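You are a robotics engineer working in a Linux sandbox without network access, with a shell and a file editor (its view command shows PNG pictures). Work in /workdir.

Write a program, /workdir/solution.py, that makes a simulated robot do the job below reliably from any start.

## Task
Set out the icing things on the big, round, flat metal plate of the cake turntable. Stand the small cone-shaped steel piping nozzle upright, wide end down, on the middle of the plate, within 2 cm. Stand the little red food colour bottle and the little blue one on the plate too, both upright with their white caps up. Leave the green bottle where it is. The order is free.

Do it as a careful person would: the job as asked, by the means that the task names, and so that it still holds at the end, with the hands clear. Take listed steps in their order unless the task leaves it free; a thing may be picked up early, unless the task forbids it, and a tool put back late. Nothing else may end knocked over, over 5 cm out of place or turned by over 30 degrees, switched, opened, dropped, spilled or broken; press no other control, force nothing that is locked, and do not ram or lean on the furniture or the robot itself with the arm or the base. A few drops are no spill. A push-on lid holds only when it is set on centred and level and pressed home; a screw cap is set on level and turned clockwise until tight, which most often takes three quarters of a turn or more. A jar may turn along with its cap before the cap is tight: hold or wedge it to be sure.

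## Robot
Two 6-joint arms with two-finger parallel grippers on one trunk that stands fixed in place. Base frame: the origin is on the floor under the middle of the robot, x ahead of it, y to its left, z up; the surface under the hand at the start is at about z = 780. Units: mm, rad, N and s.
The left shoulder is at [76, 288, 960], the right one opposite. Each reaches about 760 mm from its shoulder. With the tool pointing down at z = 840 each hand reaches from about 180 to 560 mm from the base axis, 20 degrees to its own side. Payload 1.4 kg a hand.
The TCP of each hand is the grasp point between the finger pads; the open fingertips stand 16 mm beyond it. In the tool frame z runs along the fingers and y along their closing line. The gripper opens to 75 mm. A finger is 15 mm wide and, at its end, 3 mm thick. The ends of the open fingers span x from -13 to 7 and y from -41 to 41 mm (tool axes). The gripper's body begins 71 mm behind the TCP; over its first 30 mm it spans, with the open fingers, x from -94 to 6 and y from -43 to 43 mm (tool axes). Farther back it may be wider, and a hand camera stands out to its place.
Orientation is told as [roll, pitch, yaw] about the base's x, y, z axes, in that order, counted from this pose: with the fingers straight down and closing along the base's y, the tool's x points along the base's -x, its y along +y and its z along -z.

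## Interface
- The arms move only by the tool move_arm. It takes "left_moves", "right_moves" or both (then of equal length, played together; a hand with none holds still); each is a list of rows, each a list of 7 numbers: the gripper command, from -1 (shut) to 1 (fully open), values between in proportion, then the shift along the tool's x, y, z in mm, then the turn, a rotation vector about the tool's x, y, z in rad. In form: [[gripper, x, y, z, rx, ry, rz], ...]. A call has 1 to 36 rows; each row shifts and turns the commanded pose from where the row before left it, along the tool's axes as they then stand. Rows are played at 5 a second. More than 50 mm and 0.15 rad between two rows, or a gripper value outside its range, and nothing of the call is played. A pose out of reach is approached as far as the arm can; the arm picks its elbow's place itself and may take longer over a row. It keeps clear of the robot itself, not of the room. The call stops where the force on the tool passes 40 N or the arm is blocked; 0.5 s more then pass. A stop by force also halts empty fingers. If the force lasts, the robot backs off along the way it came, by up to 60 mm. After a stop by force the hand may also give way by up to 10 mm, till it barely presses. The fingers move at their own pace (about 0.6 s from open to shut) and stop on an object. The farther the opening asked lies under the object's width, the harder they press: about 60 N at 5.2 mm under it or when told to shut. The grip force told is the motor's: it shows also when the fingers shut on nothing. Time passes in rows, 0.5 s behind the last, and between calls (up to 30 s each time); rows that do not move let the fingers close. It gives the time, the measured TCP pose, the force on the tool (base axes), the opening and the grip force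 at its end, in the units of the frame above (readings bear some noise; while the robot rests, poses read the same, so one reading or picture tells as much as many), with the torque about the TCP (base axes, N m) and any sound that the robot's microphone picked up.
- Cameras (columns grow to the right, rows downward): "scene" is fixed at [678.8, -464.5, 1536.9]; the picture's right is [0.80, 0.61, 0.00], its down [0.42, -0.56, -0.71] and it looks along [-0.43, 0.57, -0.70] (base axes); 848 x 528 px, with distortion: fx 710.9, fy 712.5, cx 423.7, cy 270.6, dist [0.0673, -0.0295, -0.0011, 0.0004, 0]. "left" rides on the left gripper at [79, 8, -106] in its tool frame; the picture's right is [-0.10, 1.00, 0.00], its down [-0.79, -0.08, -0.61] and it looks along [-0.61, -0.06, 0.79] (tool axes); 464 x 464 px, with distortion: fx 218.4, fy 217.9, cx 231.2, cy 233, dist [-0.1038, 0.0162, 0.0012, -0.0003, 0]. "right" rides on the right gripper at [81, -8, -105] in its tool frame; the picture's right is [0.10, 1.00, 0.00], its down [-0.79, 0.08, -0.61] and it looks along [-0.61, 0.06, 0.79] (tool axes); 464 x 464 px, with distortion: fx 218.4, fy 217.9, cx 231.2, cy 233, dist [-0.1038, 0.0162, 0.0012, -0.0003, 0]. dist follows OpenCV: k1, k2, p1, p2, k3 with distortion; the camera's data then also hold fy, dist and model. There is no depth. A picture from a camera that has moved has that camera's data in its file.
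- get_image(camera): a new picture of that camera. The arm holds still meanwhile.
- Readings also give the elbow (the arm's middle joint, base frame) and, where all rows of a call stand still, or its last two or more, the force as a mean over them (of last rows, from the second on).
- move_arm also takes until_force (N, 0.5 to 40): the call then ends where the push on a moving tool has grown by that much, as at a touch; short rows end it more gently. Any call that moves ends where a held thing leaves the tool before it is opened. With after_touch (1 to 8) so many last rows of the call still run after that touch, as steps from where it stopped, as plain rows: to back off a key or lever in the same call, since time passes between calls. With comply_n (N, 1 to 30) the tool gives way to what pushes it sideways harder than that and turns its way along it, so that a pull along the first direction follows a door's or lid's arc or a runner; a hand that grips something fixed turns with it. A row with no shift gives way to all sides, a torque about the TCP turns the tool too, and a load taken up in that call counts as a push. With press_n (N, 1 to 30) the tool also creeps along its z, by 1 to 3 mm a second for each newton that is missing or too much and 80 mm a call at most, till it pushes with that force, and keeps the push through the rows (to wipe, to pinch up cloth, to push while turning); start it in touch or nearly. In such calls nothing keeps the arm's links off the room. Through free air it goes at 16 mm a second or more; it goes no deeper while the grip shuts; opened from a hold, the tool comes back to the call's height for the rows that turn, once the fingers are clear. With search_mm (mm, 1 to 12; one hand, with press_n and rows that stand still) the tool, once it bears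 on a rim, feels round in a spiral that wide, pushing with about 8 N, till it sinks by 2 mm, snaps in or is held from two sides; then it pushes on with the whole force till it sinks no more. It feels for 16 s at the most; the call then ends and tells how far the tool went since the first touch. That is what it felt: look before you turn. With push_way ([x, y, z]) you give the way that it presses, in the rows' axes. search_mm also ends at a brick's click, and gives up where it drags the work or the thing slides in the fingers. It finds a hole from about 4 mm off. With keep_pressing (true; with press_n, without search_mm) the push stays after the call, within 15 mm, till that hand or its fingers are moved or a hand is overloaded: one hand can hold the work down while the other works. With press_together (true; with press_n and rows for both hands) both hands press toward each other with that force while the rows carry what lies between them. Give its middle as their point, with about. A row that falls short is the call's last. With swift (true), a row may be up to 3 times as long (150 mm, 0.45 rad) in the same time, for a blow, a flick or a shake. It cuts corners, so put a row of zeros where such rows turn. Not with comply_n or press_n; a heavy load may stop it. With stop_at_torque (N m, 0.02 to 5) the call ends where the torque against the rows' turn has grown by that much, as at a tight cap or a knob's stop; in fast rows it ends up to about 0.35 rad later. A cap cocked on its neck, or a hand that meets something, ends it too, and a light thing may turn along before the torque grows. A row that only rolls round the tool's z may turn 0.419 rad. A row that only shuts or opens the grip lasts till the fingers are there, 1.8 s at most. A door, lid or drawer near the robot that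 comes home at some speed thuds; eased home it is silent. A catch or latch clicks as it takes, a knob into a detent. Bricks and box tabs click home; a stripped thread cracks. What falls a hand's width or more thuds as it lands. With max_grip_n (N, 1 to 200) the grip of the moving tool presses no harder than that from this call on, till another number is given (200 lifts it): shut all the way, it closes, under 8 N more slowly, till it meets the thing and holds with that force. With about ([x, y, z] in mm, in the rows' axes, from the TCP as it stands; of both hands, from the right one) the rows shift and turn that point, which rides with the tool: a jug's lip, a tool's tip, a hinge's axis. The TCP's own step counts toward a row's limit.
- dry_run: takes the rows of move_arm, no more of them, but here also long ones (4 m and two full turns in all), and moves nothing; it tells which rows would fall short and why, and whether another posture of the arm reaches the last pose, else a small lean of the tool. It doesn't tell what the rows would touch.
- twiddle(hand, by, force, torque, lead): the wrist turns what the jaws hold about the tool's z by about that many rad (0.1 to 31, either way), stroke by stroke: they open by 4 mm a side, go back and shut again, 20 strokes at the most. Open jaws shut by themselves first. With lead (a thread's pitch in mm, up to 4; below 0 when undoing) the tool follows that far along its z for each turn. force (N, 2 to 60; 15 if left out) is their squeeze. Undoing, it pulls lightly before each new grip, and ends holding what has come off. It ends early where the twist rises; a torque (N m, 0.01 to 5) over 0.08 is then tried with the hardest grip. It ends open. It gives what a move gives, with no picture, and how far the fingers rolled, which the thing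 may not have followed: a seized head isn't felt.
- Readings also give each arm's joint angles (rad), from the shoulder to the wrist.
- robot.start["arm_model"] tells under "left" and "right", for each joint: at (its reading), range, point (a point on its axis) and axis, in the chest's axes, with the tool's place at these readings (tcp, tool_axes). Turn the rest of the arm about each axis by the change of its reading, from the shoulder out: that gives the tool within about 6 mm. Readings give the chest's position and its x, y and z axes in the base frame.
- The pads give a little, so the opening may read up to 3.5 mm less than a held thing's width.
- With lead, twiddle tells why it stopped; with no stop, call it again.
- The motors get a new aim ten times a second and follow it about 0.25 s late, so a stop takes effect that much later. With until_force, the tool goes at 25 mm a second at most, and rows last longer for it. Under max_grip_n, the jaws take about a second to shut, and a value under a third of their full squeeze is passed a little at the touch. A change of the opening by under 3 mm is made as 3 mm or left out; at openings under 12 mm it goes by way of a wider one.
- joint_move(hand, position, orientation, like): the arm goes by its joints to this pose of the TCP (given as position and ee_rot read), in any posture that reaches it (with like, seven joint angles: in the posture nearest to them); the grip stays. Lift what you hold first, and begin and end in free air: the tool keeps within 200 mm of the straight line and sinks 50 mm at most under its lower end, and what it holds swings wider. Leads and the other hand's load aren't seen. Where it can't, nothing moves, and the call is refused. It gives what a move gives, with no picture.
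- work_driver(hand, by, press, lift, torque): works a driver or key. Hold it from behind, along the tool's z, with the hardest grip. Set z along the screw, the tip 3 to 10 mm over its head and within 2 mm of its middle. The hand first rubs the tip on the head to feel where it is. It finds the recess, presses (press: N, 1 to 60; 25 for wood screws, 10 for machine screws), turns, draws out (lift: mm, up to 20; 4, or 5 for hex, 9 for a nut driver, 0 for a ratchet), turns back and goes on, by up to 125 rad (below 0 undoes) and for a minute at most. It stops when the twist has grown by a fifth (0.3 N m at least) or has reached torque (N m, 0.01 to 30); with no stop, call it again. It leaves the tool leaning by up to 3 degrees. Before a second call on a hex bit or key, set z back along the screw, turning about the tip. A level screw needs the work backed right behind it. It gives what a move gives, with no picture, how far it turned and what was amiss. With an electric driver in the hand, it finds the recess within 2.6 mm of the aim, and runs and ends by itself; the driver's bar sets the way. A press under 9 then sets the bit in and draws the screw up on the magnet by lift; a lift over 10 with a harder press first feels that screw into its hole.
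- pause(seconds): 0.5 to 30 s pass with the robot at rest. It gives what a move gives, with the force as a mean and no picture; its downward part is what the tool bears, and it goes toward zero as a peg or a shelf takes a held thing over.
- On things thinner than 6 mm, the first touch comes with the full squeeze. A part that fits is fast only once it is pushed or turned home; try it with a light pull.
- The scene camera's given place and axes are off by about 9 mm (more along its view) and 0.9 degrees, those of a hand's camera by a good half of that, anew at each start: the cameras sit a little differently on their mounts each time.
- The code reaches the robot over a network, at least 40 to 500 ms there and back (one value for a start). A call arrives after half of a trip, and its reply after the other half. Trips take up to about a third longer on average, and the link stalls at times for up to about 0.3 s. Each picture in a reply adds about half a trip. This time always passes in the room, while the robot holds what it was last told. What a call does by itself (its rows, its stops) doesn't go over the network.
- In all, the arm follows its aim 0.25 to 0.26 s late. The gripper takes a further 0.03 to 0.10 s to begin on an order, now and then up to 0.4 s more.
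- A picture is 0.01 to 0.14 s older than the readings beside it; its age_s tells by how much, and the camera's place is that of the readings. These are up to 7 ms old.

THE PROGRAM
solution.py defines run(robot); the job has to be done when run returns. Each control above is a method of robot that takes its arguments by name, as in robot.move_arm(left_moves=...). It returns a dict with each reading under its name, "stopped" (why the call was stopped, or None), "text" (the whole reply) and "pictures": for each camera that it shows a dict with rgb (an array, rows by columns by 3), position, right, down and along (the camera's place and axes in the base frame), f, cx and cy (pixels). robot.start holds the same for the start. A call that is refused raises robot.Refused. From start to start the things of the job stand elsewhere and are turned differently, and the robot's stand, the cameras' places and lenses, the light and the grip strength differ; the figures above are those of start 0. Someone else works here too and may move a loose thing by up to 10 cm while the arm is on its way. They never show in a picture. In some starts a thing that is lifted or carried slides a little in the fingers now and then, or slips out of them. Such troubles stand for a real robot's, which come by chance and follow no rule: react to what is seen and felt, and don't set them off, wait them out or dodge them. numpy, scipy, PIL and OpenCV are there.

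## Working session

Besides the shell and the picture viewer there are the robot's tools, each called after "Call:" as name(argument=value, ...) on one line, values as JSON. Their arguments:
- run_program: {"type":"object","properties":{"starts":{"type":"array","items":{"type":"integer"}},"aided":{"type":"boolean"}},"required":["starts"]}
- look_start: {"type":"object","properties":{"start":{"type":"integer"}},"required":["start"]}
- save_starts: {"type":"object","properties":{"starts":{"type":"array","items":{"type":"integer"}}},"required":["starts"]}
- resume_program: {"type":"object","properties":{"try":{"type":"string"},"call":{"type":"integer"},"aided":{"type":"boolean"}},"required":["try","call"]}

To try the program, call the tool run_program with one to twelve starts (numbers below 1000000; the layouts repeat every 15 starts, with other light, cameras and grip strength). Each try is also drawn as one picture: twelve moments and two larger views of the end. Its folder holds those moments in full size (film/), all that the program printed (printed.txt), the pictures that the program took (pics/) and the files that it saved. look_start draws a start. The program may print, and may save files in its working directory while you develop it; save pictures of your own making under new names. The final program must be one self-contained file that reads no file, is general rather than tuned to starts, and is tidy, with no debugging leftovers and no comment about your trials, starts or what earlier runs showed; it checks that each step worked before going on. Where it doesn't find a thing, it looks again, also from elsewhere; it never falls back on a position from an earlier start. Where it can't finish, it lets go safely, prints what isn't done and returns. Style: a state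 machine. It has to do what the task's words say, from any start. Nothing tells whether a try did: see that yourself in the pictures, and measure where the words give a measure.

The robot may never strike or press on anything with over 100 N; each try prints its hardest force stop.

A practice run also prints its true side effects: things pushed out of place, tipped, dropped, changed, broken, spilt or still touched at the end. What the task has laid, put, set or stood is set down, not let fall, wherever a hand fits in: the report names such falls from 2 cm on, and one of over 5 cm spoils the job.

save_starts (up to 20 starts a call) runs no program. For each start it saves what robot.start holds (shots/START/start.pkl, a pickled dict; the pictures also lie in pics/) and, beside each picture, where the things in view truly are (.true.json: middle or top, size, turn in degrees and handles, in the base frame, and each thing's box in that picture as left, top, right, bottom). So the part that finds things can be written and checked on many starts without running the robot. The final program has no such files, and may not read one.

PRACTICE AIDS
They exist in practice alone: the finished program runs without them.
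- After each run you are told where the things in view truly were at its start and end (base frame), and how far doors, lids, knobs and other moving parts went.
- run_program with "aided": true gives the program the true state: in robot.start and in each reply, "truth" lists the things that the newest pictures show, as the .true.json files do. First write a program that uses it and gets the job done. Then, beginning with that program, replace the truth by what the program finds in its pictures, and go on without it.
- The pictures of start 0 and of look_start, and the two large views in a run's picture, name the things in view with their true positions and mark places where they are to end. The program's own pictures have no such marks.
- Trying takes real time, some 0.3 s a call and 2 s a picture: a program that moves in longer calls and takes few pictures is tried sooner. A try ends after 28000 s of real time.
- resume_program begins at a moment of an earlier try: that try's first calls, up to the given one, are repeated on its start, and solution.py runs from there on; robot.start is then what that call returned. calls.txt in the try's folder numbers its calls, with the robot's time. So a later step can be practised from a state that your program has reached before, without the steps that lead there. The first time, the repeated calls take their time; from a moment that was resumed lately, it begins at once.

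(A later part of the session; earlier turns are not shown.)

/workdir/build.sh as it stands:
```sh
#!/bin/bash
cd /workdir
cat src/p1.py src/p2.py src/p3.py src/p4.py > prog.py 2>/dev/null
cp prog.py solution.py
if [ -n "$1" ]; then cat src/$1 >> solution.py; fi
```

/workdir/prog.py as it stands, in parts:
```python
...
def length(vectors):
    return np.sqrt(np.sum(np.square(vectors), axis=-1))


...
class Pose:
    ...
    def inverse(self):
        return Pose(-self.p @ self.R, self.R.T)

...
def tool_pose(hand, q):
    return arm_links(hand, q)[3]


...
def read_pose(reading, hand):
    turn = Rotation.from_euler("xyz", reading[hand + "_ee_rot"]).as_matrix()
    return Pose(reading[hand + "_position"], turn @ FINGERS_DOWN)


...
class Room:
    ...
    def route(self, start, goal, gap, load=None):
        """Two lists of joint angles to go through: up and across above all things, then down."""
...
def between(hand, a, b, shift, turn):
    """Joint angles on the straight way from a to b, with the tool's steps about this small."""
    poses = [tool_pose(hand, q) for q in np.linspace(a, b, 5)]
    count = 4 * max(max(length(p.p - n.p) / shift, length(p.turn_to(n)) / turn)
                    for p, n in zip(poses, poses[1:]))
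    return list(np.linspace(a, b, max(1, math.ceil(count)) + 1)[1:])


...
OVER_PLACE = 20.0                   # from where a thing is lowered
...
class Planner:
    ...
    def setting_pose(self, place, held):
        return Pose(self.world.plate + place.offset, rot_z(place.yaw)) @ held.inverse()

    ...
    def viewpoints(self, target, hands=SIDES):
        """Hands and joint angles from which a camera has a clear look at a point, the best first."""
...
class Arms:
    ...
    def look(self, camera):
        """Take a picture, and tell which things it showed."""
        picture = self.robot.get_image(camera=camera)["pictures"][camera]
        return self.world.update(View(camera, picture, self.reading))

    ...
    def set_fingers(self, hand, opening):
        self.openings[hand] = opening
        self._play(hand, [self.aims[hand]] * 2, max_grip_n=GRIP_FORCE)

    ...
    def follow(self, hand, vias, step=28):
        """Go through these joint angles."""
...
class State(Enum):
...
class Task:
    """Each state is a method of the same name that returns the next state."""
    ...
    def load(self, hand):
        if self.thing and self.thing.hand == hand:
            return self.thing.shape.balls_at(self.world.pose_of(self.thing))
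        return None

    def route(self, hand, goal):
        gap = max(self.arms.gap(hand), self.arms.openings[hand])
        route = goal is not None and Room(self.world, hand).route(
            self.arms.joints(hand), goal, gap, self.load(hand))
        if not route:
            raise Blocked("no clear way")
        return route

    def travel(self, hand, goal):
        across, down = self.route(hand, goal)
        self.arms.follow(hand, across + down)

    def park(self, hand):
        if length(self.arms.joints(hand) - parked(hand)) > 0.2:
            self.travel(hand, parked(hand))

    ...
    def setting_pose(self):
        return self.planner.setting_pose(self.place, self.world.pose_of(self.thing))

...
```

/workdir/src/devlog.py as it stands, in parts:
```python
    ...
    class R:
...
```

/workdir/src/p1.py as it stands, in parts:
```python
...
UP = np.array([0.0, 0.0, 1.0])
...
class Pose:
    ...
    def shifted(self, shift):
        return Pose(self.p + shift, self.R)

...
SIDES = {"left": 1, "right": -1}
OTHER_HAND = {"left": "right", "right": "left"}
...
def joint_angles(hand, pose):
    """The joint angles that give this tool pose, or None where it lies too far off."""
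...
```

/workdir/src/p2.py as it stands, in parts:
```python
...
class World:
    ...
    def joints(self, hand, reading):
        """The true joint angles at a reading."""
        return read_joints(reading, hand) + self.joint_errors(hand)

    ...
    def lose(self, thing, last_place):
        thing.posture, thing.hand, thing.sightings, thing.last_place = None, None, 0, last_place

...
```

```bash
cd /workdir; cat show.py over.py replay.py; ls runs runs/010_start4 runs/010_start4/pics; python3 show.py 010_start4 | cut -c1-260
```

```text
import sys,re
# compact view of dev.txt
lo=int(sys.argv[2]) if len(sys.argv)>2 else 0; hi=int(sys.argv[3]) if len(sys.argv)>3 else 9999; n=0; out=[]
for l in open(f'runs/{sys.argv[1]}/dev.txt'):
    l=l.rstrip(); m=re.match(r'\s+#(\d+)',l)
    if m: n=int(m.group(1))
    if not lo<=n<=hi: continue
    l=re.sub(r' +',' ',l).replace('[ ','[').replace(' ]',']').replace(' tilt0','').replace(' 0.]',']')
    l=re.sub(r'plate\[[^\]]*\] ','',l); l=re.sub(r'\| gre[^|]*','',l); l=re.sub(r' gf\S+','',l); l=re.sub(r' \d+\.\ds ',' ',l)
    l=re.sub(r'(\d{3})\.\d?',r'\1',l)
    if l.startswith(' miss'): out[-1]+=l.split(' lag')[0] if len(sys.argv)<5 else l
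    else: out.append(l)
print('\n'.join(out))
import sys,pickle,cv2
from prog import *
def load(run):
    D=pickle.load(open(f'runs/{run}/log.pkl','rb')); return D
def views(D):
    L=D['log']; out=[]; k=0
    for i,(tag,ws,_) in D['worlds']:
        if i==0: name=('scene','left','right')[k]; k+=1; pic=L[0][2]['pictures'][name]; r=L[0][2]
        else:
            name=L[i][1]['camera']; pic=L[i][2]['pictures'][name]
            r=[l[2] for l in L[:i] if l[0]!='get_image' and 'left_position' in l[2]][-1]
        out.append((i,name,pic,r,ws,L[i][2].get('truth')))
    return out
def world_at(D,ws):
    w=World(D['log'][0][2]); w.x,w.P=ws[0].copy(),ws[1].copy(); w.plate_known=True
    for th,s in zip(w.things,ws[2]): th.posture,th.floor,th.hand,th.sightings=s
    return w
def draw(w,v,pic,scale,crop=None,gamma=.75):
    im=np.uint8(255*(np.asarray(pic['rgb'])[...,::-1]/255.)**gamma); x0,y0,x1,y1=crop or (0,0,*v.size)
    im=cv2.resize(im[y0:y1,x0:x1],None,fx=scale,fy=scale,interpolation=cv2.INTER_CUBIC)
    w._mask_arms(v)
    for it in [TURNTABLE]+([FINGERS] if v.hand else [])+[t for t in w.things if t.posture and (t.posture!='held' or t.hand==v.hand)]:
        for u in w._outline(v,it,w.x).pixels:
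            cv2.circle(im,tuple(int(a) for a in np.round((u-[x0,y0]+.5)*scale-.5)),1,(0,255,0) if it is not FINGERS else (255,255,0),-1)
    return im[::-1,::-1].copy() if v.hand else im
if __name__=='__main__':
    D=load(sys.argv[1]); want=[int(a) for a in sys.argv[2].split(',')]; scale=float(sys.argv[3]); cols=int(sys.argv[4]); crop=tuple(map(int,sys.argv[5].split(','))) if len(sys.argv)>5 else None
    ims=[]
    for i,name,pic,r,ws,_ in views(D):
        if i in want:
            im=draw(world_at(D,ws),View(name,pic,r),pic,scale,crop); cv2.putText(im,f'#{i}',(3,14),0,.5,(0,0,255),1); ims.append(im)
    h=max(i.shape[0] for i in ims);w=max(i.shape[1] for i in ims); S=np.zeros(((len(ims)+cols-1)//cols*h,cols*w,3),np.uint8)
    for k,i in enumerate(ims): S[k//cols*h:k//cols*h+i.shape[0],k%cols*w:k%cols*w+i.shape[1]]=i
    cv2.imwrite('v/o.png',S)
import sys,pickle,time
from prog import *
np.set_printoptions(suppress=True,linewidth=200,precision=1)
def events(run):
    """yields ('view',i,name,pic,reading,truth) / ('hold',hand,reading) / ('put',hand,reading)"""
    D=pickle.load(open(f'runs/{run}/log.pkl','rb'))
    if isinstance(D,list):
        st=D[0][2]
        for n in ('scene','left','right'): yield 'view',0,n,st['pictures'][n],st,st.get('truth')
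        for i,(n,pic,r) in enumerate(D[1:]): yield 'view',i+1,n,pic,r,None
        return
    L=D['log']; r=st=L[0][2]; shut={'left':False,'right':False}
    for n in ('scene','left','right'): yield 'view',0,n,st['pictures'][n],st,st.get('truth')
    for i,(n,k,rep) in enumerate(L):
        if n=='get_image': yield 'view',i,k['camera'],rep['pictures'][k['camera']],r,rep.get('truth')
        elif n=='move_arm':
            h='left' if 'left_moves' in k else 'right'; g=k[h+'_moves'][-1][0]
            if g==-1 and not shut[h]: shut[h]=True; yield 'hold',i,h,rep
            elif g>-1 and shut[h]: shut[h]=False; yield 'put',i,h,r
            r=rep
        elif i and 'left_position' in rep: r=rep
def replay(run,on_view,stop_at_hold=False):
    w=None
    for e in events(run):
        if e[0]=='view':
            _,i,name,pic,r,truth=e
            w=w or World(r); on_view(w,i,View(name,pic,r),pic,truth)
        else:
            if stop_at_hold: break
            _,i,h,r=e; tool=tool_pose(h,read_joints(r,h)+w.joint_errors(h))
            if e[0]=='hold':
                th=min(w.resting(),key=lambda t:length(w.pose_of(t).p-tool.p))
                if r[h+'_finger_gap']>5: w.hold(th,h,tool)
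            else:
                for th in w.things:
                    if th.hand==h:
                        P=tool@w.pose_of(th); w.put(th,P,PLATE_Z if P.p[2]>850 else TABLE_Z)
    return w
runs:
002_start1
003_start13
003_start2
003_start3
004_start15
004_start16
004_start19
004_start21
004_start22
004_start24
004_start26
004_start29
005_start3
006_start3
006_start7
007_start3
007_start8
008_start3
009_start3
009_start5
010_start0
010_start1
010_start14
010_start4

runs/010_start4:
calls.txt
dev.txt
film
film.png
log.pkl
pics
printed.txt
solution.py

runs/010_start4/pics:
000_left.json
000_left.png
000_right.json
000_right.png
000_scene.json
000_scene.png
004_right.json
004_right.png
006_right.json
006_right.png
010_left.json
010_left.png
014_right.json
014_right.png
018_left.json
018_left.png
021_left.json
021_left.png
028_left.json
028_left.png
030_left.json
030_left.png
035_left.json
035_left.png
036_scene.json
036_scene.png
 #0 LOOK scene [0.88, 0.72, 0.78] err[-3.3 0.4] | red+1 st [338 217] err[-3.5 1.] | blu-0 None | pip-0 None
 #0 LOOK left [0.96, 0.89, 0.58] err[-6.6 0.7] | red+2 st [335 217] err[-6.9 1.3] | blu-0 None | pip-0 None
 #0 LOOK right [0.95, 0.79, 0.8] err[-6.6 0.7] | blu+1 st [525 -9.8] err[-28.9 -3.8] | pip+1 st [689 58.9] err?
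SURVEY
 #1 t4 l rows10 g1.00 pos[289 402 1011] F[2.2 0.5 2.1] gap75.0 miss [0. 2. 1.1]
 #2 t9 r rows18 g1.00 pos[537 7.4 910] F[2.4 1.3 2.2] gap75.0 miss [-1.8 -0.3 -2.5]
 #3 LOOK right [0.81, 0.81, 0.81, 0.91] err[-16.1 4.5] | blu+2 st [534 -5.6] err[-19.7 0.4] 
SURVEY
 #4 t11 r rows3 g1.00 pos[557 -8.9 914] F[-10.3 -5.2 -1.9] gap75.0 miss [-0.8 -0.7 -5.3]
 #5 LOOK right [0.79, 0.83, 0.82, 0.91] err[-16.3 4.5] | blu+3 st [536 -4.9] err[-18. 1.1] | pip-0 None
SURVEY
 #6 t18 r rows25 g1.00 pos[297 -408 1017] F[3.7 -1.1 3.] gap75.0 miss [0.1 1.1 2.1]
 #7 t21 l rows13 g1.00 pos[315 369 931] F[-0.3 0.9 0.6] gap75.0 miss [-0.4 0.1 -2.]
 #8 LOOK left [0.96, 0.83, 0.72, 0.86] err[-15.5 3.6] | red+3 st [325 220] err[-16.1 4.5] | pip+1 st [316 149] err[-17. 5.5 0.5]
SURVEY
 #9 t25 l rows13 g1.00 pos[295 401 1011] F[0.6 -1.4 -2.] gap75.0 miss [-0.6 -0. -0.7]
 #10 t30 r rows20 g1.00 pos[277 -4.4 918] F[-0.5 0.4 1.8] gap75.0 miss [0.7 -4.6 -3.8]
 #11 LOOK right [0.69, 0.75, 0.71, 0.71] err[-14.9 3.7] | red+4 st [326 220] err[-15.4 4.3] | blu+4 st [537 -4.8] err[-16.1 1.2] | pip+2 st [317 149] err[-16. 5. 0.5]
SURVEY
CHOOSE
 plan piping nozzle left h27 op46 pitch -0.20 spin 228 -> [0. 0.] yaw 264
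APPROACH piping nozzle
 #12 t38 r rows20 g1.00 pos[296 -408 1013] F[-0.5 1.9 -2.4] gap75.0 miss [1. -0.3 1.8]
 #13 t43 l rows21 g1.00 pos[318 126 931] F[-2.1 1.7 0.9] gap75.0 miss [1.1 -0.6 -0.9]
 #14 LOOK left [0.93, 0.98, 0.69] err[-13.1 2.6] | pip+3 st [318 147] err[-14.5 3.8 0.5]
 #15 t46 l rows7 g0.23 pos[320 130 853] F[-0.5 -0.9 0.8] gap46.0 miss [-0.7 1.5 -1.8]
ALIGN piping nozzle
 #16 LOOK left [0.97, 0.54] err[-13.1 2.1] | pip+4 st [318 147] err[-14.5 3.1 0.5]
 #17 t47 l rows3 g0.23 pos[327 133 830] F[-0.2 -1.1 1.6] gap46.0 miss [1. 1.2 -0.7]
 #18 t49 l rows3 g0.23 pos[330 135 810] F[-0.4 -0.9 1.4] gap46.0 miss [1.9 -0.4 -0.8]
 #19 t50 l rows1 g0.23 pos[326 137 809] F[0. 1.2 -0.6] gap46.0 miss [-2.6 2. -1.8]
 #20 t51 l rows1 g0.23 pos[331 133 811] F[0.8 -2.5 -2.] gap46.0 miss [3.1 -2.3 0.8]
 #21 t52 l rows1 g0.23 pos[328 135 811] F[1.2 -1.1 -1.4] gap46.0 miss [-0.7 0.3 -0.2]
 #22 LOOK left [0.93, 0.65] err[-12.6 1.6] | pip+5 st [319 146] err[-14. 2.4 0.5]
 #23 t53 l rows1 g0.23 pos[328 131 814] F[1.9 -1.9 -2.6] gap46.0 miss [1. -0.8 2.3]
 #24 LOOK left [0.88, 0.66] err[-12.7 1.2] | pip+6 st [319 146] err[-13.9 2. 0.5]
GRASP piping nozzle
 #25 t56 l rows2 g-1.00 {'max_grip_n': 20} pos[328 130 815] F[1. -0.2 -0.4] gap14.5
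 #26 t57 l rows2 g-1.00 pos[328 130 828] F[0.5 0.8 -3.8] gap14.5 T[335 143 814] 1 miss [-0.4 0.4 -1.1]
CARRY piping nozzle
 #27 t61 l rows18 g-1.00 pos[355 139 952] F[0.9 0.2 -0.8] gap0.0 STOP stopped in row 11 (left hand): the held thing left the tool; the commanded pose is now the measured one ['heardthud'] T[376 166 787] 100 miss [-110 -80.6 7.1]
RECOVER piping nozzle
 #28 LOOK left [0.97, 0.77] err[-12.9 1.4] | blu+5 st [539 -7.1] err[-14.4 -1.1] | pip-6 he [-7. 37.2 168]
 #29 LOOK scene [0.87, 0.7, 0.7, 0.8] err[-13. 1.] | red+5 st [328 217] err[-13.7 1.3] | blu+6 st [539 -7.3] err[-14.3 -1.3] | pip-6 he [-7. 37.2 168]
FINISH piping nozzle
 #30 t66 l rows19 g-1.00 pos[292 405 1012] F[3.7 1.6 2.9] gap0.0 T[376 166 787] 100 miss [-2.9 -0.8 -0.5]
```

View /workdir/runs/010_start4/film.png

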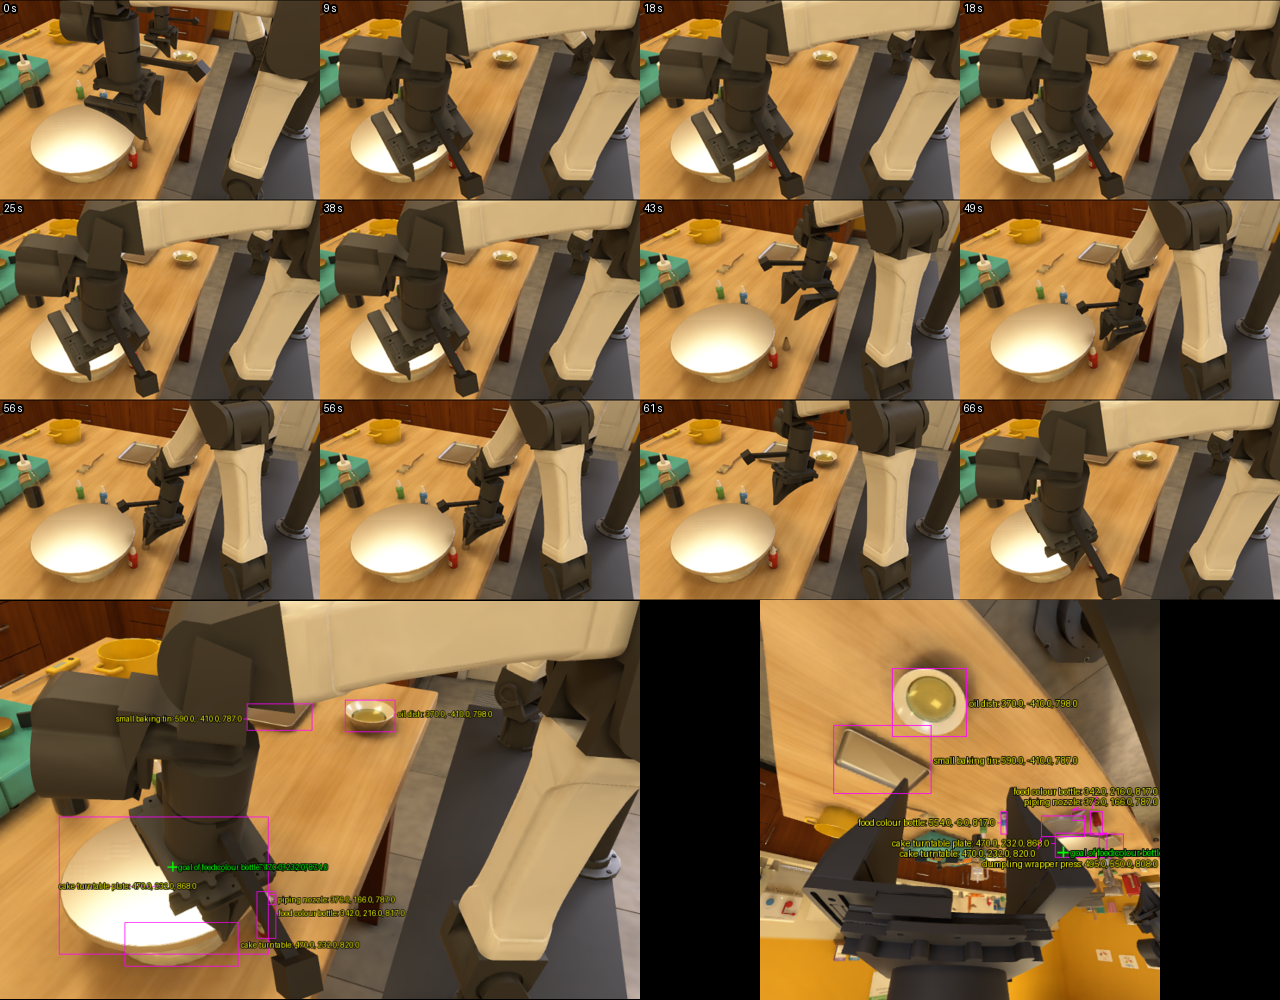

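```bash
cd /workdir; python3 - <<'E'
import pickle
from prog import *
np.set_printoptions(suppress=True,linewidth=200,precision=1)
D=pickle.load(open('runs/010_start4/log.pkl','rb'))
L=D['log']
print(L[27][2]['text'][:1500])
for a in D['aims']:
    if a[0]==27:
        for q in a[4]:
            P=tool_pose('left',q); print(P.p, P.R[:,2]*100)
for t in L[29][2]['truth']: print(t)
E
cat runs/010_start4/calls.txt | sed -n 28,40p | cut -c1-200
```

```text
clock: 60.6
left_position: [355.8, 139.4, 952.3]
left_ee_rot: [0.05, 0.154, -2.173]
left_force: [0.9, 0.2, -0.8]
left_torque: [0.04, -0.01, 0.02]
left_finger_gap: 0.0
left_gripper_force: 0.8
left_joint angles: [0.705, 0.213, 0.0, 1.735, 1.159, 1.728, -1.475]
left_elbow: [118.1, 251.0, 1218.0]
right_position: [296.9, -408.8, 1015.0]
right_ee_rot: [-0.068, -0.391, 0.655]
right_force: [0.4, 0.0, -0.1]
right_torque: [-0.01, -0.01, -0.01]
right_finger_gap: 75.0
right_gripper_force: 0.1
right_joint angles: [-0.49, -0.175, 0.0, 1.838, 1.246, 1.248, -1.094]
right_elbow: [37.1, -288.1, 1220.1]
left joints allow a turn about the tool's z of: [0.524, -3.665]
chest position: [0.1, 0.1, 960.0]
chest axes: [[1.0, 0.0, 0.0], [0.0, 1.0, 0.0], [0.0, 0.0, 1.0]]
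heard: thud
stopped in row 11 (left hand): the held thing left the tool; the commanded pose is now the measured one
[329.4 127.1 833.5] [ 15.1   6.9 -98.6]
[329.4 127.  849.7] [ 15.    7.  -98.6]
[329.1 127.3 865. ] [ 15.    7.  -98.6]
[328.8 127.6 880.2] [ 15.    7.  -98.6]
[328.5 127.9 895.4] [ 15.    7.  -98.6]
[328.2 128.3 910.6] [ 15.    7.  -98.6]
[327.9 128.6 925.7] [ 15.    7.  -98.6]
[327.6 128.9 940.8] [ 15.    7.  -98.6]
[327.2 129.2 955.9] [ 15.    7.  -98.6]
[345.5 136.6 950.6] [ 12.4   9.7 -98.8]
[362.5 142.8 951.7] [ 11.5  10.5 -98.8]
[379.2 150.2 951.9] [ 10.5  11.1 -98.8]
[395.8 159.3 951.6] [  9.5  11.8 -98.8]
[412.  169.9 950.7] [  8.5  12.4 -98.9]
[427.6 181.8 949.1] [  7.5  12.9 -98.9]
[442.5 195.1 946.8] [  6.5  13.4 -98.9]
[456.5 209.7 943.9] [  5.4  13.8 -98.9]
[469.6 225.7 940.4] [  4.3  14.1 -98.9]
{'name': 'piping nozzle', 'centre': [376.0, 166.0, 787.0], 'size': [25.0, 22.0, 43.0], 'yaw': 93.0, 'tilt': 100, 'foot_top_z': [773.0, 801.0]}
{'name': 'cake turntable plate top', 'top': [470.0, 232.0, 874.0], 'size': [180.0, 180.0], 'yaw': 90.0}
{'name': 'food colour bottle', 'centre': [342.0, 216.0, 817.0], 'size': [26.0, 26.0, 74.0], 'yaw': 109.0, 'tilt': 0, 'foot_top_z': [780.0, 854.0]}
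{'name': 'food colour bottle', 'centre': [554.0, -6.0, 817.0], 'size': [26.0, 26.0, 74.0], 'yaw': -51.0, 'tilt': 0, 'foot_top_z': [780.0, 854.0]}
{'name': 'cake turntable plate', 'centre': [470.0, 232.0, 868.0], 'handles': [[345.0, 232.0, 868.0]], 'moves': 'turns', 'axis': [0.0, 0.0, 1.0], 'pivot': [470.0, 232.0, 865.0], 'now': -0.0, 'shut_open': [0.0, 360.0]}
{'name': 'cake turntable', 'centre': [470.0, 232.0, 820.0], 'size': [170.0, 170.0, 80.0], 'yaw': -90.0, 'tilt': 0, 'foot_top_z': [780.0, 860.0]}
{'name': 'oil dish', 'centre': [370.0, -410.0, 798.0], 'size': [110.0, 105.0, 37.0], 'yaw': 90.0, 'tilt': 0, 'foot_top_z': [780.0, 817.0]}
{'name': 'food colour bottle', 'centre': [650.0, -8.0, 817.0], 'size': [26.0, 26.0, 74.0], 'yaw': 90.0, 'tilt': 0, 'foot_top_z': [780.0, 854.0]}
{'name': 'small baking tin', 'centre': [590.0, -410.0, 787.0], 'size': [200.0, 140.0, 15.0], 'yaw': 90.0, 'tilt': 0, 'foot_top_z': [780.0, 795.0]}
{'name': 'lid', 'centre': [770.0, 82.0, 950.0], 'size': [38.0, 38.0, 50.0], 'yaw': 90.0, 'tilt': 0, 'foot_top_z': [925.0, 975.0]}
{'name': 'chocolate sauce bottle', 'centre': [770.0, 82.0, 859.0], 'size': [56.0, 56.0, 158.0], 'yaw': 90.0, 'tilt': 0, 'foot_top_z': [780.0, 938.0]}
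28 60.8 s get_image
29 61.2 s get_image
30 66.0 s move_arm
```

```bash
cd /workdir; cat > t_creep.py <<'E'
import pickle,sys
from prog import *
np.set_printoptions(suppress=True,linewidth=200,precision=1)
for run in sys.argv[1:]:
    D=pickle.load(open(f'runs/{run}/log.pkl','rb')); L=D['log']; print(run); out=[]
    for i,(n,k,r) in enumerate(L):
        if n=='move_arm':
            h='left' if 'left_moves' in k else 'right'
            if k[h+'_moves'][-1][0]==-1:
                T=[x for x in r.get('truth') or [] if x['name'] in('piping nozzle','food colour bottle')]
                P=read_pose(r,h); b=min(T,key=lambda x:length(P.p-x['centre']))
                out.append(f"t{r['clock']:.0f} g{r[h+'_finger_gap']} {np.round(P.inverse()(b['centre']))[[0,2]]}{b['tilt']}")
            elif out: print('  ',b['name'][:4],' | '.join(out)); out=[]
E
python3 t_creep.py 009_start3 009_start5 010_start0 010_start1 010_start14; python3 show.py 010_start14 | cut -c1-200 | head -90
```

```text
009_start3
   pipi t20 g15.5 [7. 8.]1 | t21 g15.5 [8. 9.]1 | t26 g10.3 [16.  5.]5 | t28 g10.3 [16.  5.]3 | t29 g10.3 [16.  4.]3 | t30 g10.3 [16.  4.]5 | t31 g10.3 [16.  5.]3 | t32 g10.3 [15.  4.]4 | t33 g10.3 [16.  4.]3
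   food t60 g24.8 [1. 6.]0 | t61 g24.8 [2. 7.]0 | t67 g24.7 [3. 8.]1 | t69 g24.7 [2. 7.]2 | t71 g24.7 [2. 8.]1 | t73 g24.7 [3. 8.]2 | t73 g24.7 [3. 8.]2
   food t167 g24.8 [ 9. 11.]0 | t168 g24.8 [13. 14.]1 | t172 g24.7 [15. 13.]1 | t174 g24.7 [16. 14.]0 | t175 g24.7 [16. 13.]1 | t177 g24.7 [15. 13.]1 | t178 g24.7 [15. 13.]0 | t180 g24.7 [18. 16.]0 | t181 g24.7 [18. 16.]2 | t182 g24.7 [17. 15.]1 | t184 g24.7 [18. 16.]1 | t184 g24.7 [18. 16.]1
009_start5
   pipi t25 g18.0 [7. 8.]0 | t26 g18.0 [7. 8.]0 | t27 g18.0 [6. 8.]1 | t32 g18.0 [-0.  3.]1 | t35 g18.0 [3. 8.]1 | t36 g18.0 [3. 7.]1 | t37 g18.0 [3. 8.]0 | t38 g18.0 [2. 7.]1 | t39 g18.0 [3. 7.]0 | t40 g18.0 [2. 7.]1 | t41 g18.0 [2. 7.]1
   food t65 g24.9 [-5. -0.]0 | t66 g24.9 [-5. -0.]0 | t72 g24.9 [-1. -4.]2 | t75 g24.9 [-1. -4.]3 | t77 g24.9 [-2. -4.]4 | t78 g24.9 [-1. -2.]4 | t79 g24.9 [-2. -3.]4
   food t147 g24.6 [3. 4.]0 | t148 g24.6 [4. 5.]1 | t153 g24.6 [6. 8.]1 | t155 g24.6 [6. 7.]1 | t156 g24.6 [6. 8.]0 | t158 g24.6 [5. 7.]1 | t159 g24.6 [6. 8.]1 | t160 g24.6 [6. 9.]2 | t161 g24.6 [6. 8.]1 | t162 g24.6 [6. 8.]1 | t162 g24.6 [6. 8.]0 | t164 g24.6 [5. 7.]1
010_start0
   pipi t28 g16.3 [ 7. 11.]1 | t30 g16.3 [ 7. 11.]1 | t34 g16.3 [ 7. 11.]1 | t35 g16.3 [ 7. 12.]1 | t37 g16.3 [ 7. 12.]1 | t38 g16.3 [ 7. 12.]1 | t39 g16.2 [ 7. 11.]0 | t40 g16.2 [ 7. 12.]1
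   food t60 g25.1 [-1. -3.]0 | t61 g25.1 [-0. -2.]1 | t66 g25.1 [-3. -4.]0 | t68 g25.1 [-3. -4.]0 | t69 g25.1 [-2. -4.]1 | t70 g25.1 [-3. -5.]1 | t72 g25.1 [-2. -5.]0 | t72 g25.1 [-2. -4.]0
   food t96 g25.1 [ 6. -5.]0 | t97 g25.1 [ 6. -4.]1 | t102 g25.1 [ 6. -3.]0 | t103 g25.1 [ 8. -2.]0 | t104 g25.1 [ 9. -2.]0 | t105 g25.1 [ 8. -3.]1 | t106 g25.1 [ 9. -3.]1 | t107 g25.1 [ 8. -2.]1
010_start1
   pipi t49 g14.1 [-4. 23.]2 | t50 g14.1 [-3. 24.]2 | t58 g14.1 [-1. 17.]47 | t63 g14.1 [-14.  17.]1 | t66 g14.1 [-14.  15.]3 | t68 g14.1 [-17.  14.]5 | t69 g14.1 [-15.  13.]4 | t71 g14.1 [-15.  13.]4 | t72 g14.1 [-15.  14.]4
   food t91 g24.6 [1. 8.]0 | t92 g24.6 [1. 9.]1 | t97 g24.6 [ 3. 11.]1 | t98 g24.6 [ 4. 12.]1 | t100 g24.6 [ 5. 11.]0 | t102 g24.6 [ 5. 10.]0 | t103 g24.6 [4. 9.]0 | t104 g24.6 [ 4. 10.]0
   food t122 g24.6 [ 6. 11.]0 | t123 g24.6 [ 8. 12.]2 | t124 g24.6 [ 7. 12.]0 | t128 g24.6 [10. 10.]1 | t129 g24.6 [10. 10.]1 | t130 g24.6 [ 9. 10.]1 | t132 g24.6 [ 7. 10.]0 | t133 g24.6 [ 9. 10.]1 | t134 g24.6 [ 9. 10.]1
010_start14
   food t27 g24.9 [15. -4.]0 | t28 g25.1 [15. -2.]0 | t34 g24.8 [ 5. -3.]0 | t35 g24.8 [ 5. -3.]0 | t38 g24.8 [ 5. -3.]1 | t40 g24.8 [ 5. -4.]1 | t41 g24.8 [ 6. -4.]1 | t42 g24.8 [ 5. -3.]1
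   food t72 g24.8 [6. 1.]0 | t73 g24.8 [6. 2.]1 | t74 g25.6 [8. 5.]1 | t79 g24.8 [13.  8.]4 | t81 g24.8 [12.  8.]3 | t83 g24.8 [12.  7.]2 | t84 g24.8 [12.  7.]2 | t86 g24.8 [12.  7.]2 | t88 g24.8 [12.  6.]0 | t89 g24.8 [13.  7.]0
   pipi t117 g16.1 [ 1. 17.]1 | t118 g16.1 [ 1. 17.]2 | t126 g15.1 [ 0. 12.]9 | t129 g14.7 [-6. 13.]3 | t132 g14.7 [-7. 12.]3 | t134 g14.7 [-8. 12.]6 | t136 g14.7 [-8. 12.]6 | t137 g14.7 [-8. 12.]6 | t138 g14.7 [-7. 13.]6
   pipi t168 g16.1 [14. 13.]0 | t170 g16.1 [14. 15.]1 | t171 g16.1 [14. 14.]0 | t177 g16.1 [-1. 12.]12 | t182 g16.1 [-4. 10.]1 | t184 g16.1 [-4. 11.]1 | t185 g16.1 [-3. 12.]0 | t187 g16.1 [-3. 10.]1 | t188 g16.1 [-3. 10.]1 | t189 g16.1 [-4. 11.]1
 #0 LOOK scene [0.88, 0.67, 0.55, 0.76, 0.84] err[-8.1 2.4] | red+1 st [276 8.5] err[-10.7 4.5] | blu+1 st [526 -92.4] err[-10.8 -1.4] | pip+1 st [295 115] err[-8. 5.8 0.5]
 #0 LOOK left [0.97, 0.89, 0.6, 0.4] err[-7.2 0.7] | red+2 st [277 6.7] err[-9.8 2.7] | pip+2 st [295 113] err[-7.5 3.8 0.5]
 #0 LOOK right [0.96, 0.88] err[-7.1 2.] | blu+2 st [527 -92.1] err[-9.4 -1.1]
SURVEY
CHOOSE
 plan red bottle left h28 op56 pitch 0.00 spin 240 -> [-34. 58.9] yaw 312
APPROACH red bottle
 #1 t10 r rows10 g1.00 pos[289 -402 1009] F[4.2 -0.8 3.4] gap75.0 miss [-0.6 1.2 0.9]
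 #2 t15 l rows24 g1.00 pos[281 -6.7 903] F[-0.8 1.1 1.4] gap75.0 miss [0.1 -0.9 1.1]
 #3 LOOK left [0.9, 0.97, 0.55] err[-6.9 0.1] | red+3 st [278 4.9] err[-8.8 0.9]
 #4 t19 l rows6 g0.49 pos[286 -12.7 859] F[0.2 -0.4 2.2] gap55.9 miss [0. -0.9 -0.7]
ALIGN red bottle
 #5 LOOK left [0.94, 0.62] err[-6.1 -0.7] | red+4 st [279 4.] err[-7.9 0.]
 #6 t22 l rows3 g0.49 pos[285 -13.3 834] F[0.1 0. 2.8] gap55.9 miss [-0.1 -0.6 -2.]
 #7 t23 l rows3 g0.49 pos[285 -12.7 816] F[-2.2 3. 2.3] gap55.9 miss [0.6 -0.3 0.6]
 #8 LOOK left [0.87, 0.88] err[-5.1 -1.4] | red+5 st [280 3.3] err[-6.7 -0.7]
GRASP red bottle
 #9 t27 l rows2 g-1.00 {'max_grip_n': 20} pos[285 -13. 813] F[1.6 -1. 1.9] gap24.9
 #10 t28 l rows2 g-1.00 pos[284 -12.5 825] F[0. -0.5 -2.6] gap25.1 T[287 4. 827] 0 miss [-0.5 0.9 -2.2]
CARRY red bottle
 #11 t34 l rows22 g-1.00 pos[408 150 941] F[-1.2 0.4 -0.2] gap24.8 T[406 155 944] 0 miss [-1.6 0.9 -0.3]
SET_DOWN red bottle
 #12 t35 l rows2 g-1.00 pos[409 149 922] F[-6.1 2.7 -0.7] gap24.8 T[407 154 926] 0 miss [-0.8 1.2 -4.5]
 #13 LOOK left [0.86, 0.83] err[-7.6 -0.9] | red+6 he [0.7 32.1 179] err[-9.7 1.3 2.5]
 #14 t38 l rows2 g-1.00 pos[409 152 915] F[0.6 -0.2 1.3] gap24.8 T[406 157 918] 1 miss [1. -0. 0.3]
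 #15 t40 l rows5 g-1.00 pos[408 153 907] F[5.2 -2.5 6.6] gap24.8 T[406 158 911] 1 miss [0.2 0.7 4.3]
 #16 t41 l rows3 g-1.00 pos[408 152 907] F[3.1 -2. 8.] gap24.8 T[406 158 911] 1 miss [0.7 0.5 7.4]
 #17 t42 l rows1 g-1.00 pos[408 153 908] F[-3.1 1.2 -1.5] gap24.8 T[406 158 911] 1
RELEASE red bottle
 #18 t44 l rows2 g0.49 {'max_grip_n': 20} pos[409 152 908] F[-1. 0.3 0.2] gap55.8
 #19 t46 l rows6 g0.49 pos[407 154 951] F[-2.9 1.3 -3.3] gap55.8 miss [-0.2 1.2 -1.4]
 #20 LOOK left [0.92, 0.78] err[-8.3 -0.5] | red+2 st [398 157] err[-7.3 -1.]
SURVEY red bottle
CHOOSE red bottle
 plan blue bottle right h28 op56 pitch 0.50 spin 30 -> [-34. -58.9] yaw 48
APPROACH blue bottle
 #21 t55 l rows16 g0.49 pos[292 406 1011] F[2.8 0.6 2.1] gap55.8 miss [-0.6 0.3 -0.8]
 #22 t60 r rows20 g1.00 pos[511 -98.7 898] F[-7.9 -4.6 -1.5] gap75.0 miss [0.5 0.6 0.5]
 #23 LOOK right [0.9, 0.86, 0.9, 0.93] err[-7.6 0.6] | blu+3 st [529 -92.2] err[-7.4 -1.2] 
 #24 t64 r rows6 g0.49 pos[513 -98.9 857] F[0. 0.2 2.] gap55.9 miss [-1.4 -0.1 -0.7]
ALIGN blue bottle
 #25 LOOK right [0.78, 0.92, 0.93] err[-7.6 0.5] | blu+4 st [529 -92.2] err[-7.4 -1.2] 
 #26 t66 r rows4 g0.49 pos[525 -92.1 834] F[-4.3 -2.8 0.7] gap55.9 miss [0. 0.3 -1.7]
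 #27 t68 r rows3 g0.49 pos[534 -87.9 818] F[-8.4 -4.9 1.4] gap55.9 miss [1.4 -0.5 0.4]
 #28 LOOK right [0.91, 0.92, 0.89] err[-7.8 0.4] | blu+5 st [529 -92.3] err[-7.7 -1.3] 
GRASP blue bottle
 #29 t72 r rows2 g-1.00 {'max_grip_n': 20} pos[538 -85.8 820] F[-2.3 -1.8 0.6] gap24.8
 #30 t73 r rows2 g-1.00 pos[535 -86.3 830] F[0.3 -0.7 -3.8] gap24.8 T[534 -93. 826] 1 miss [-3. 0.2 -2.9]
 #31 t74 r rows1 g-1.00 pos[539 -86.4 835] F[5.6 3.8 -1.8] gap25.6 T[538 -91. 828] 1 miss [1.3 -0. 1.4]
CARRY blue bottle
 #32 t79 r rows18 g-1.00 pos[400 50.2 981] F[2.8 1.9 -0.7] gap24.8 T[400 42. 968] 4 miss [-0.1 -0.9 1.7]
SET_DOWN blue bottle
 #33 t81 r rows6 g-1.00 pos[399 52.1 931] F[-2.9 -2.1 1.] gap24.8 T[400 43. 919] 3 miss [-1.2 0.9 -3.1]
 #34 LOOK right [0.78, 0.84, 0.92, 0.7] err[-7.2 1.1] | red+3 st [399 159] err[-7. 1.1] | blu+6 he [20.9 33.3 -152] err[-9.2 -1.9 3.9] tilt3 | pip+3 st [294 111] err[-8.1 1.8 0.5]
 #35 t83 r rows1 g-1.00 pos[403 52.6 925] F[-4.5 -3.1 -3.4] gap24.8 T[402 45. 913] 2 miss [-2.5 -0.8 -4.1]
 #36 t84 r rows1 g-1.00 pos[406 51.7 928] F[-8.1 -6.3 -2.5] gap24.8 T[405 44. 916] 2 miss [1.3 -1.8 -1.]
 #37 t86 r rows4 g-1.00 pos[407 56.3 922] F[0.7 1. 6.1] gap24.8 T[408 47. 911] 2 miss [2.1 2.5 6.]
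 #38 t88 r rows4 g-1.00 pos[408 57.5 922] F[2.9 1.9 8.4] gap24.8 T[409 48. 911] 0 miss [3.6 4.1 8.2]
 #39 t89 r rows1 g-1.00 pos[409 56.7 923] F[-4.2 -5.5 -1.6] gap24.8 T[409 48. 911] 0
RELEASE blue bottle
 #40 t90 r rows2 g0.49 {'max_grip_n': 20} pos[409 56.8 923] F[0.6 0.3 -0.5] gap55.8
 #41 t92 r rows6 g0.49 pos[395 38.4 960] F[3.1 3.9] gap55.8 miss [0.6 -1.4 -1.7]
 #42 LOOK right [0.81, 0.85, 0.93, 0.7] err[-7. 0.7] | red+4 st [399 159] err[-5.9 1.] | blu+2 st [402 48.4] err[-6.5 0.4] | pip+4 st [295 111] err[-7.8 1.4 0.5]
SURVEY blue bottle
CHOOSE blue bottle
 plan piping nozzle right h27 op46 pitch -0.20 spin 174 -> [-105 -181 -94.] yaw 336
APPROACH piping nozzle
 #43 t104 r rows30 g0.49 pos[278 121 913] F[1.2 3.9 0.3] gap55.8 miss [-0. -4.6 -3.3]
 #44 LOOK right [0.91, 0.95] err[-7. 0.5] | red+5 st [398 158] err[-6.1 0.7] | pip-4 st [295 111]
 #45 t108 r rows7 g0.23 pos[287 123 861] F[-2.1 -4.9 1.5] gap45.9 miss [1. -1.1 -1.9]
ALIGN piping nozzle
 #46 LOOK right [0.95] err[-6.9 0.6] | pip-4 st [295 111]
 #47 t110 r rows3 g0.23 pos[294 120 835] F[-0.8 1.1 2.4] gap45.9 miss [1.4 -1.8 -3.8]
 #48 t112 r rows1 g0.23 pos[293 120 834] F[-1.5 -5.6 0.1] gap45.9 miss [-0.1 -1.9 -3.7]
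 #49 t113 r rows3 g0.23 pos[298 121 819] F[-2.7 -4.7 1.7] gap45.9 miss [1.1 -0.7 -0.6]
 #50 LOOK right [0.89] err[-6.9 0.7] | pip-4 st [295 111]
GRASP piping nozzle
 #51 t117 r rows2 g-1.00 {'max_grip_n': 20} pos[298 121 817] F[0.9 2.5 0.7] gap16.1
 #52 t118 r rows2 g-1.00 pos[299 120 829] F[-1.6 -3.7 -1.9] gap16.1 T[303 108 813] 2 miss [0.8 -1.4 -2.5]
CARRY piping nozzle
 #53 t126 r rows36 g-1.00 pos[314 -52.3 925] F[0.9 1.3 -1.5] gap15.1 T[316 -56. 913] 9
 #54 t129 r rows10 g-1.00 pos[330 -77.1 922] F[0.1 -0.2 -1.4] gap14.7 T[333 -81. 909] 3 miss [1.1 0.3 -0.2]
SET_DOWN piping nozzle
 #55 t132 r rows12 g-1.00 pos[330 -77.1 832] F[-1. 0. 0.8] gap14.7 T[334 -81. 820] 3 miss [1.2 0.1 -0.2]
 #56 LOOK right [0.55, 0.78] err[-6.8 0.8] | pip+5 he [-7.6 37.5 173] err[-7.3 -0.8 -3.6] tilt3
 #57 t134 r rows2 g-1.00 pos[330 -75.1 825] F[4.7 2.6 -0.6] gap14.7 T[335 -82. 812] 6 miss [1.8 0.3 -2.9]
 #58 t136 r rows4 g-1.00 pos[329 -74.3 815] F[1.6 -0.8 3.7] gap14.7 T[334 -81. 802] 6 miss [0.7 0.9 -0.4]
 #59 t137 r rows1 g-1.00 pos[329 -74.6 815] F[-0.3 -1.1 3.3] gap14.7 T[334 -81. 802] 6 miss [0.7 1. 2.6]
 #60 t138 r rows1 g-1.00 pos[329 -75. 815] F[-3.2 -1.8 0.2] gap14.7 T[334 -81. 802] 6
RELEASE piping nozzle
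```

```bash
cd /workdir; python3 over.py 010_start4 22,28 1.4 2; python3 - <<'E'
import cv2
a=cv2.imread('/workdir/v/o.png'); b=cv2.imread('/workdir/runs/010_start4/pics/036_scene.png'); print(a.shape,b.shape)
E
```

```text
(650, 1300, 3) (528, 848, 3)
```

View /workdir/v/o.png

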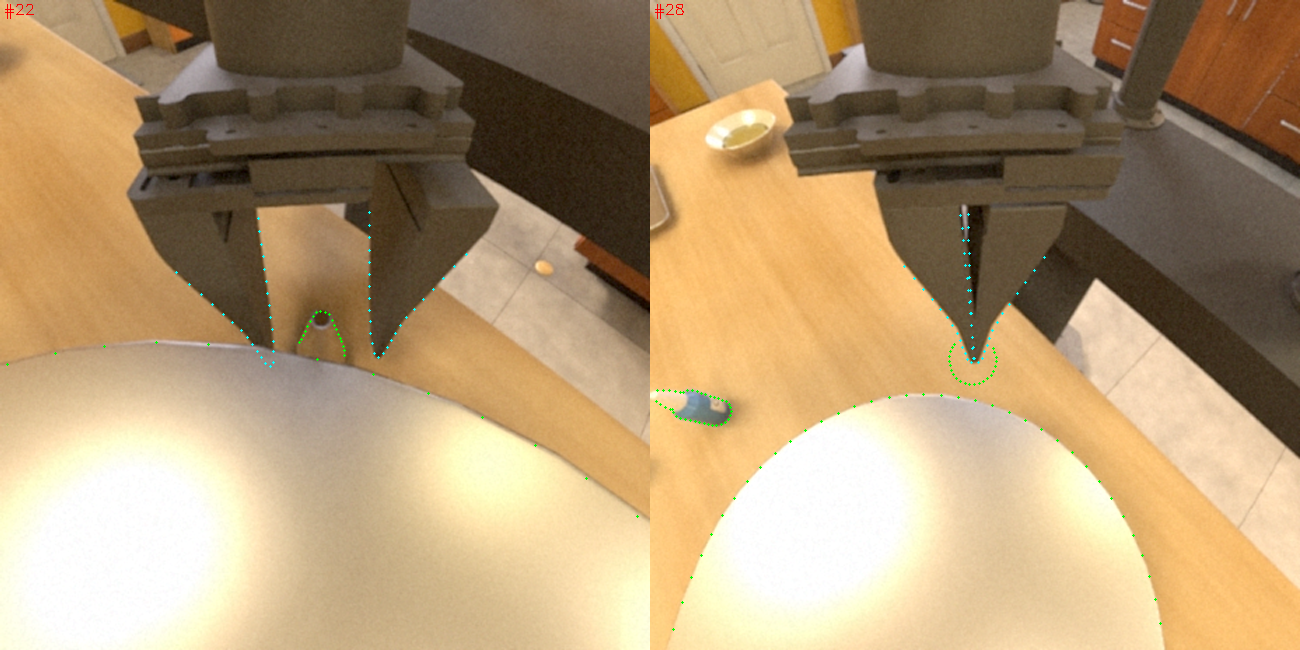

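```bash
cd /workdir; cat > src/topple.py <<'E'

# ======== DEV: topple the things, then take pictures of them
def run(robot):
    import pickle
    LOG = [('start', None, robot.start)]
    class R:
        Refused = robot.Refused; start = robot.start
        def __getattr__(self, n):
            def call(**k):
                r = getattr(robot, n)(**k); LOG.append((n, k, r)); return r
            return call
    t = Task(R()); w = t.world; WS = []
    rng = np.random.default_rng(int(abs(robot.start['left_position'][0]) * 10))
    up = w.update
    def update(view):
        seen = up(view)
        WS.append((len(LOG) - 1, ('world', (w.x.copy(), w.P.copy(), [(th.posture, th.floor, th.hand, th.sightings) for th in w.things], {}), None))); return seen
    w.update = update
    dropped = []
    def carry():
        hand = t.grip.hand; th = t.thing
        across, _ = t.route(hand, joint_angles(hand, t.setting_pose().shifted(OVER_PLACE * UP)))
        on_plate = rng.random() < 0.4
        path = [t.arms.joints(hand)]
        for q in across: path += between(hand, path[-1], q, 20, 0.1)
        if not on_plate:
            k = max(i for i, q in enumerate(path) if i < 2 or length((tool_pose(hand, q).p - w.plate)[:2]) > 170 or tool_pose(hand, q).p[2] < 900)
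            path = path[:k + 1]
        t.arms.follow(hand, path[1:])
        q = t.arms.joints(hand); q[3] += 0.6 * (-1 if q[3] > 0.3 else 1); q[4] += rng.uniform(-0.4, 0.4)
        try: t.arms.follow(hand, [q])
        except Blocked: pass
        t.arms.set_fingers(hand, 75)
        w.lose(th, None); t.wanted.remove(th); dropped.append(th); t.thing = None
        t.park(hand)
        return State.SURVEY
    t.carry = carry
    t.check = lambda: State.DONE
    try:
        t.run()
        print('dropped by call', len(LOG))
        t.arms.look('scene')
        known = {}
        for l in LOG[-12:]:
            for x in l[2].get('truth') or []:
                if x['name'] in ('piping nozzle', 'food colour bottle'): known[x['name'], tuple(np.round(np.array(x['centre']) / 30))] = x
        print([(x['name'][:3], x['centre'], x['tilt']) for x in known.values()])
        nz = [x for x in known.values() if x['name'] == 'piping nozzle']
        target = np.array(nz[-1]['centre']) if nz else w.plate - (150, 0, 80)
        V = t.planner.viewpoints(target)[:60]
        V = sorted([V[i] for i in rng.choice(len(V), min(8, len(V)), replace=False)], key=lambda v: (v[0], v[1][5]))
        for hand, q in V:
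            try:
                t.park(OTHER_HAND[hand]); t.arms.openings[hand] = 75; t.travel(hand, q); t.arms.look(hand)
            except Blocked as e: print(e)
        for hand in SIDES: t.park(hand)
    finally:
        print('calls', len(LOG))
        pickle.dump(dict(log=LOG, worlds=WS, aims=[]), open('log.pkl', 'wb'))
E
./build.sh topple.py
```

```text
(no output)
```

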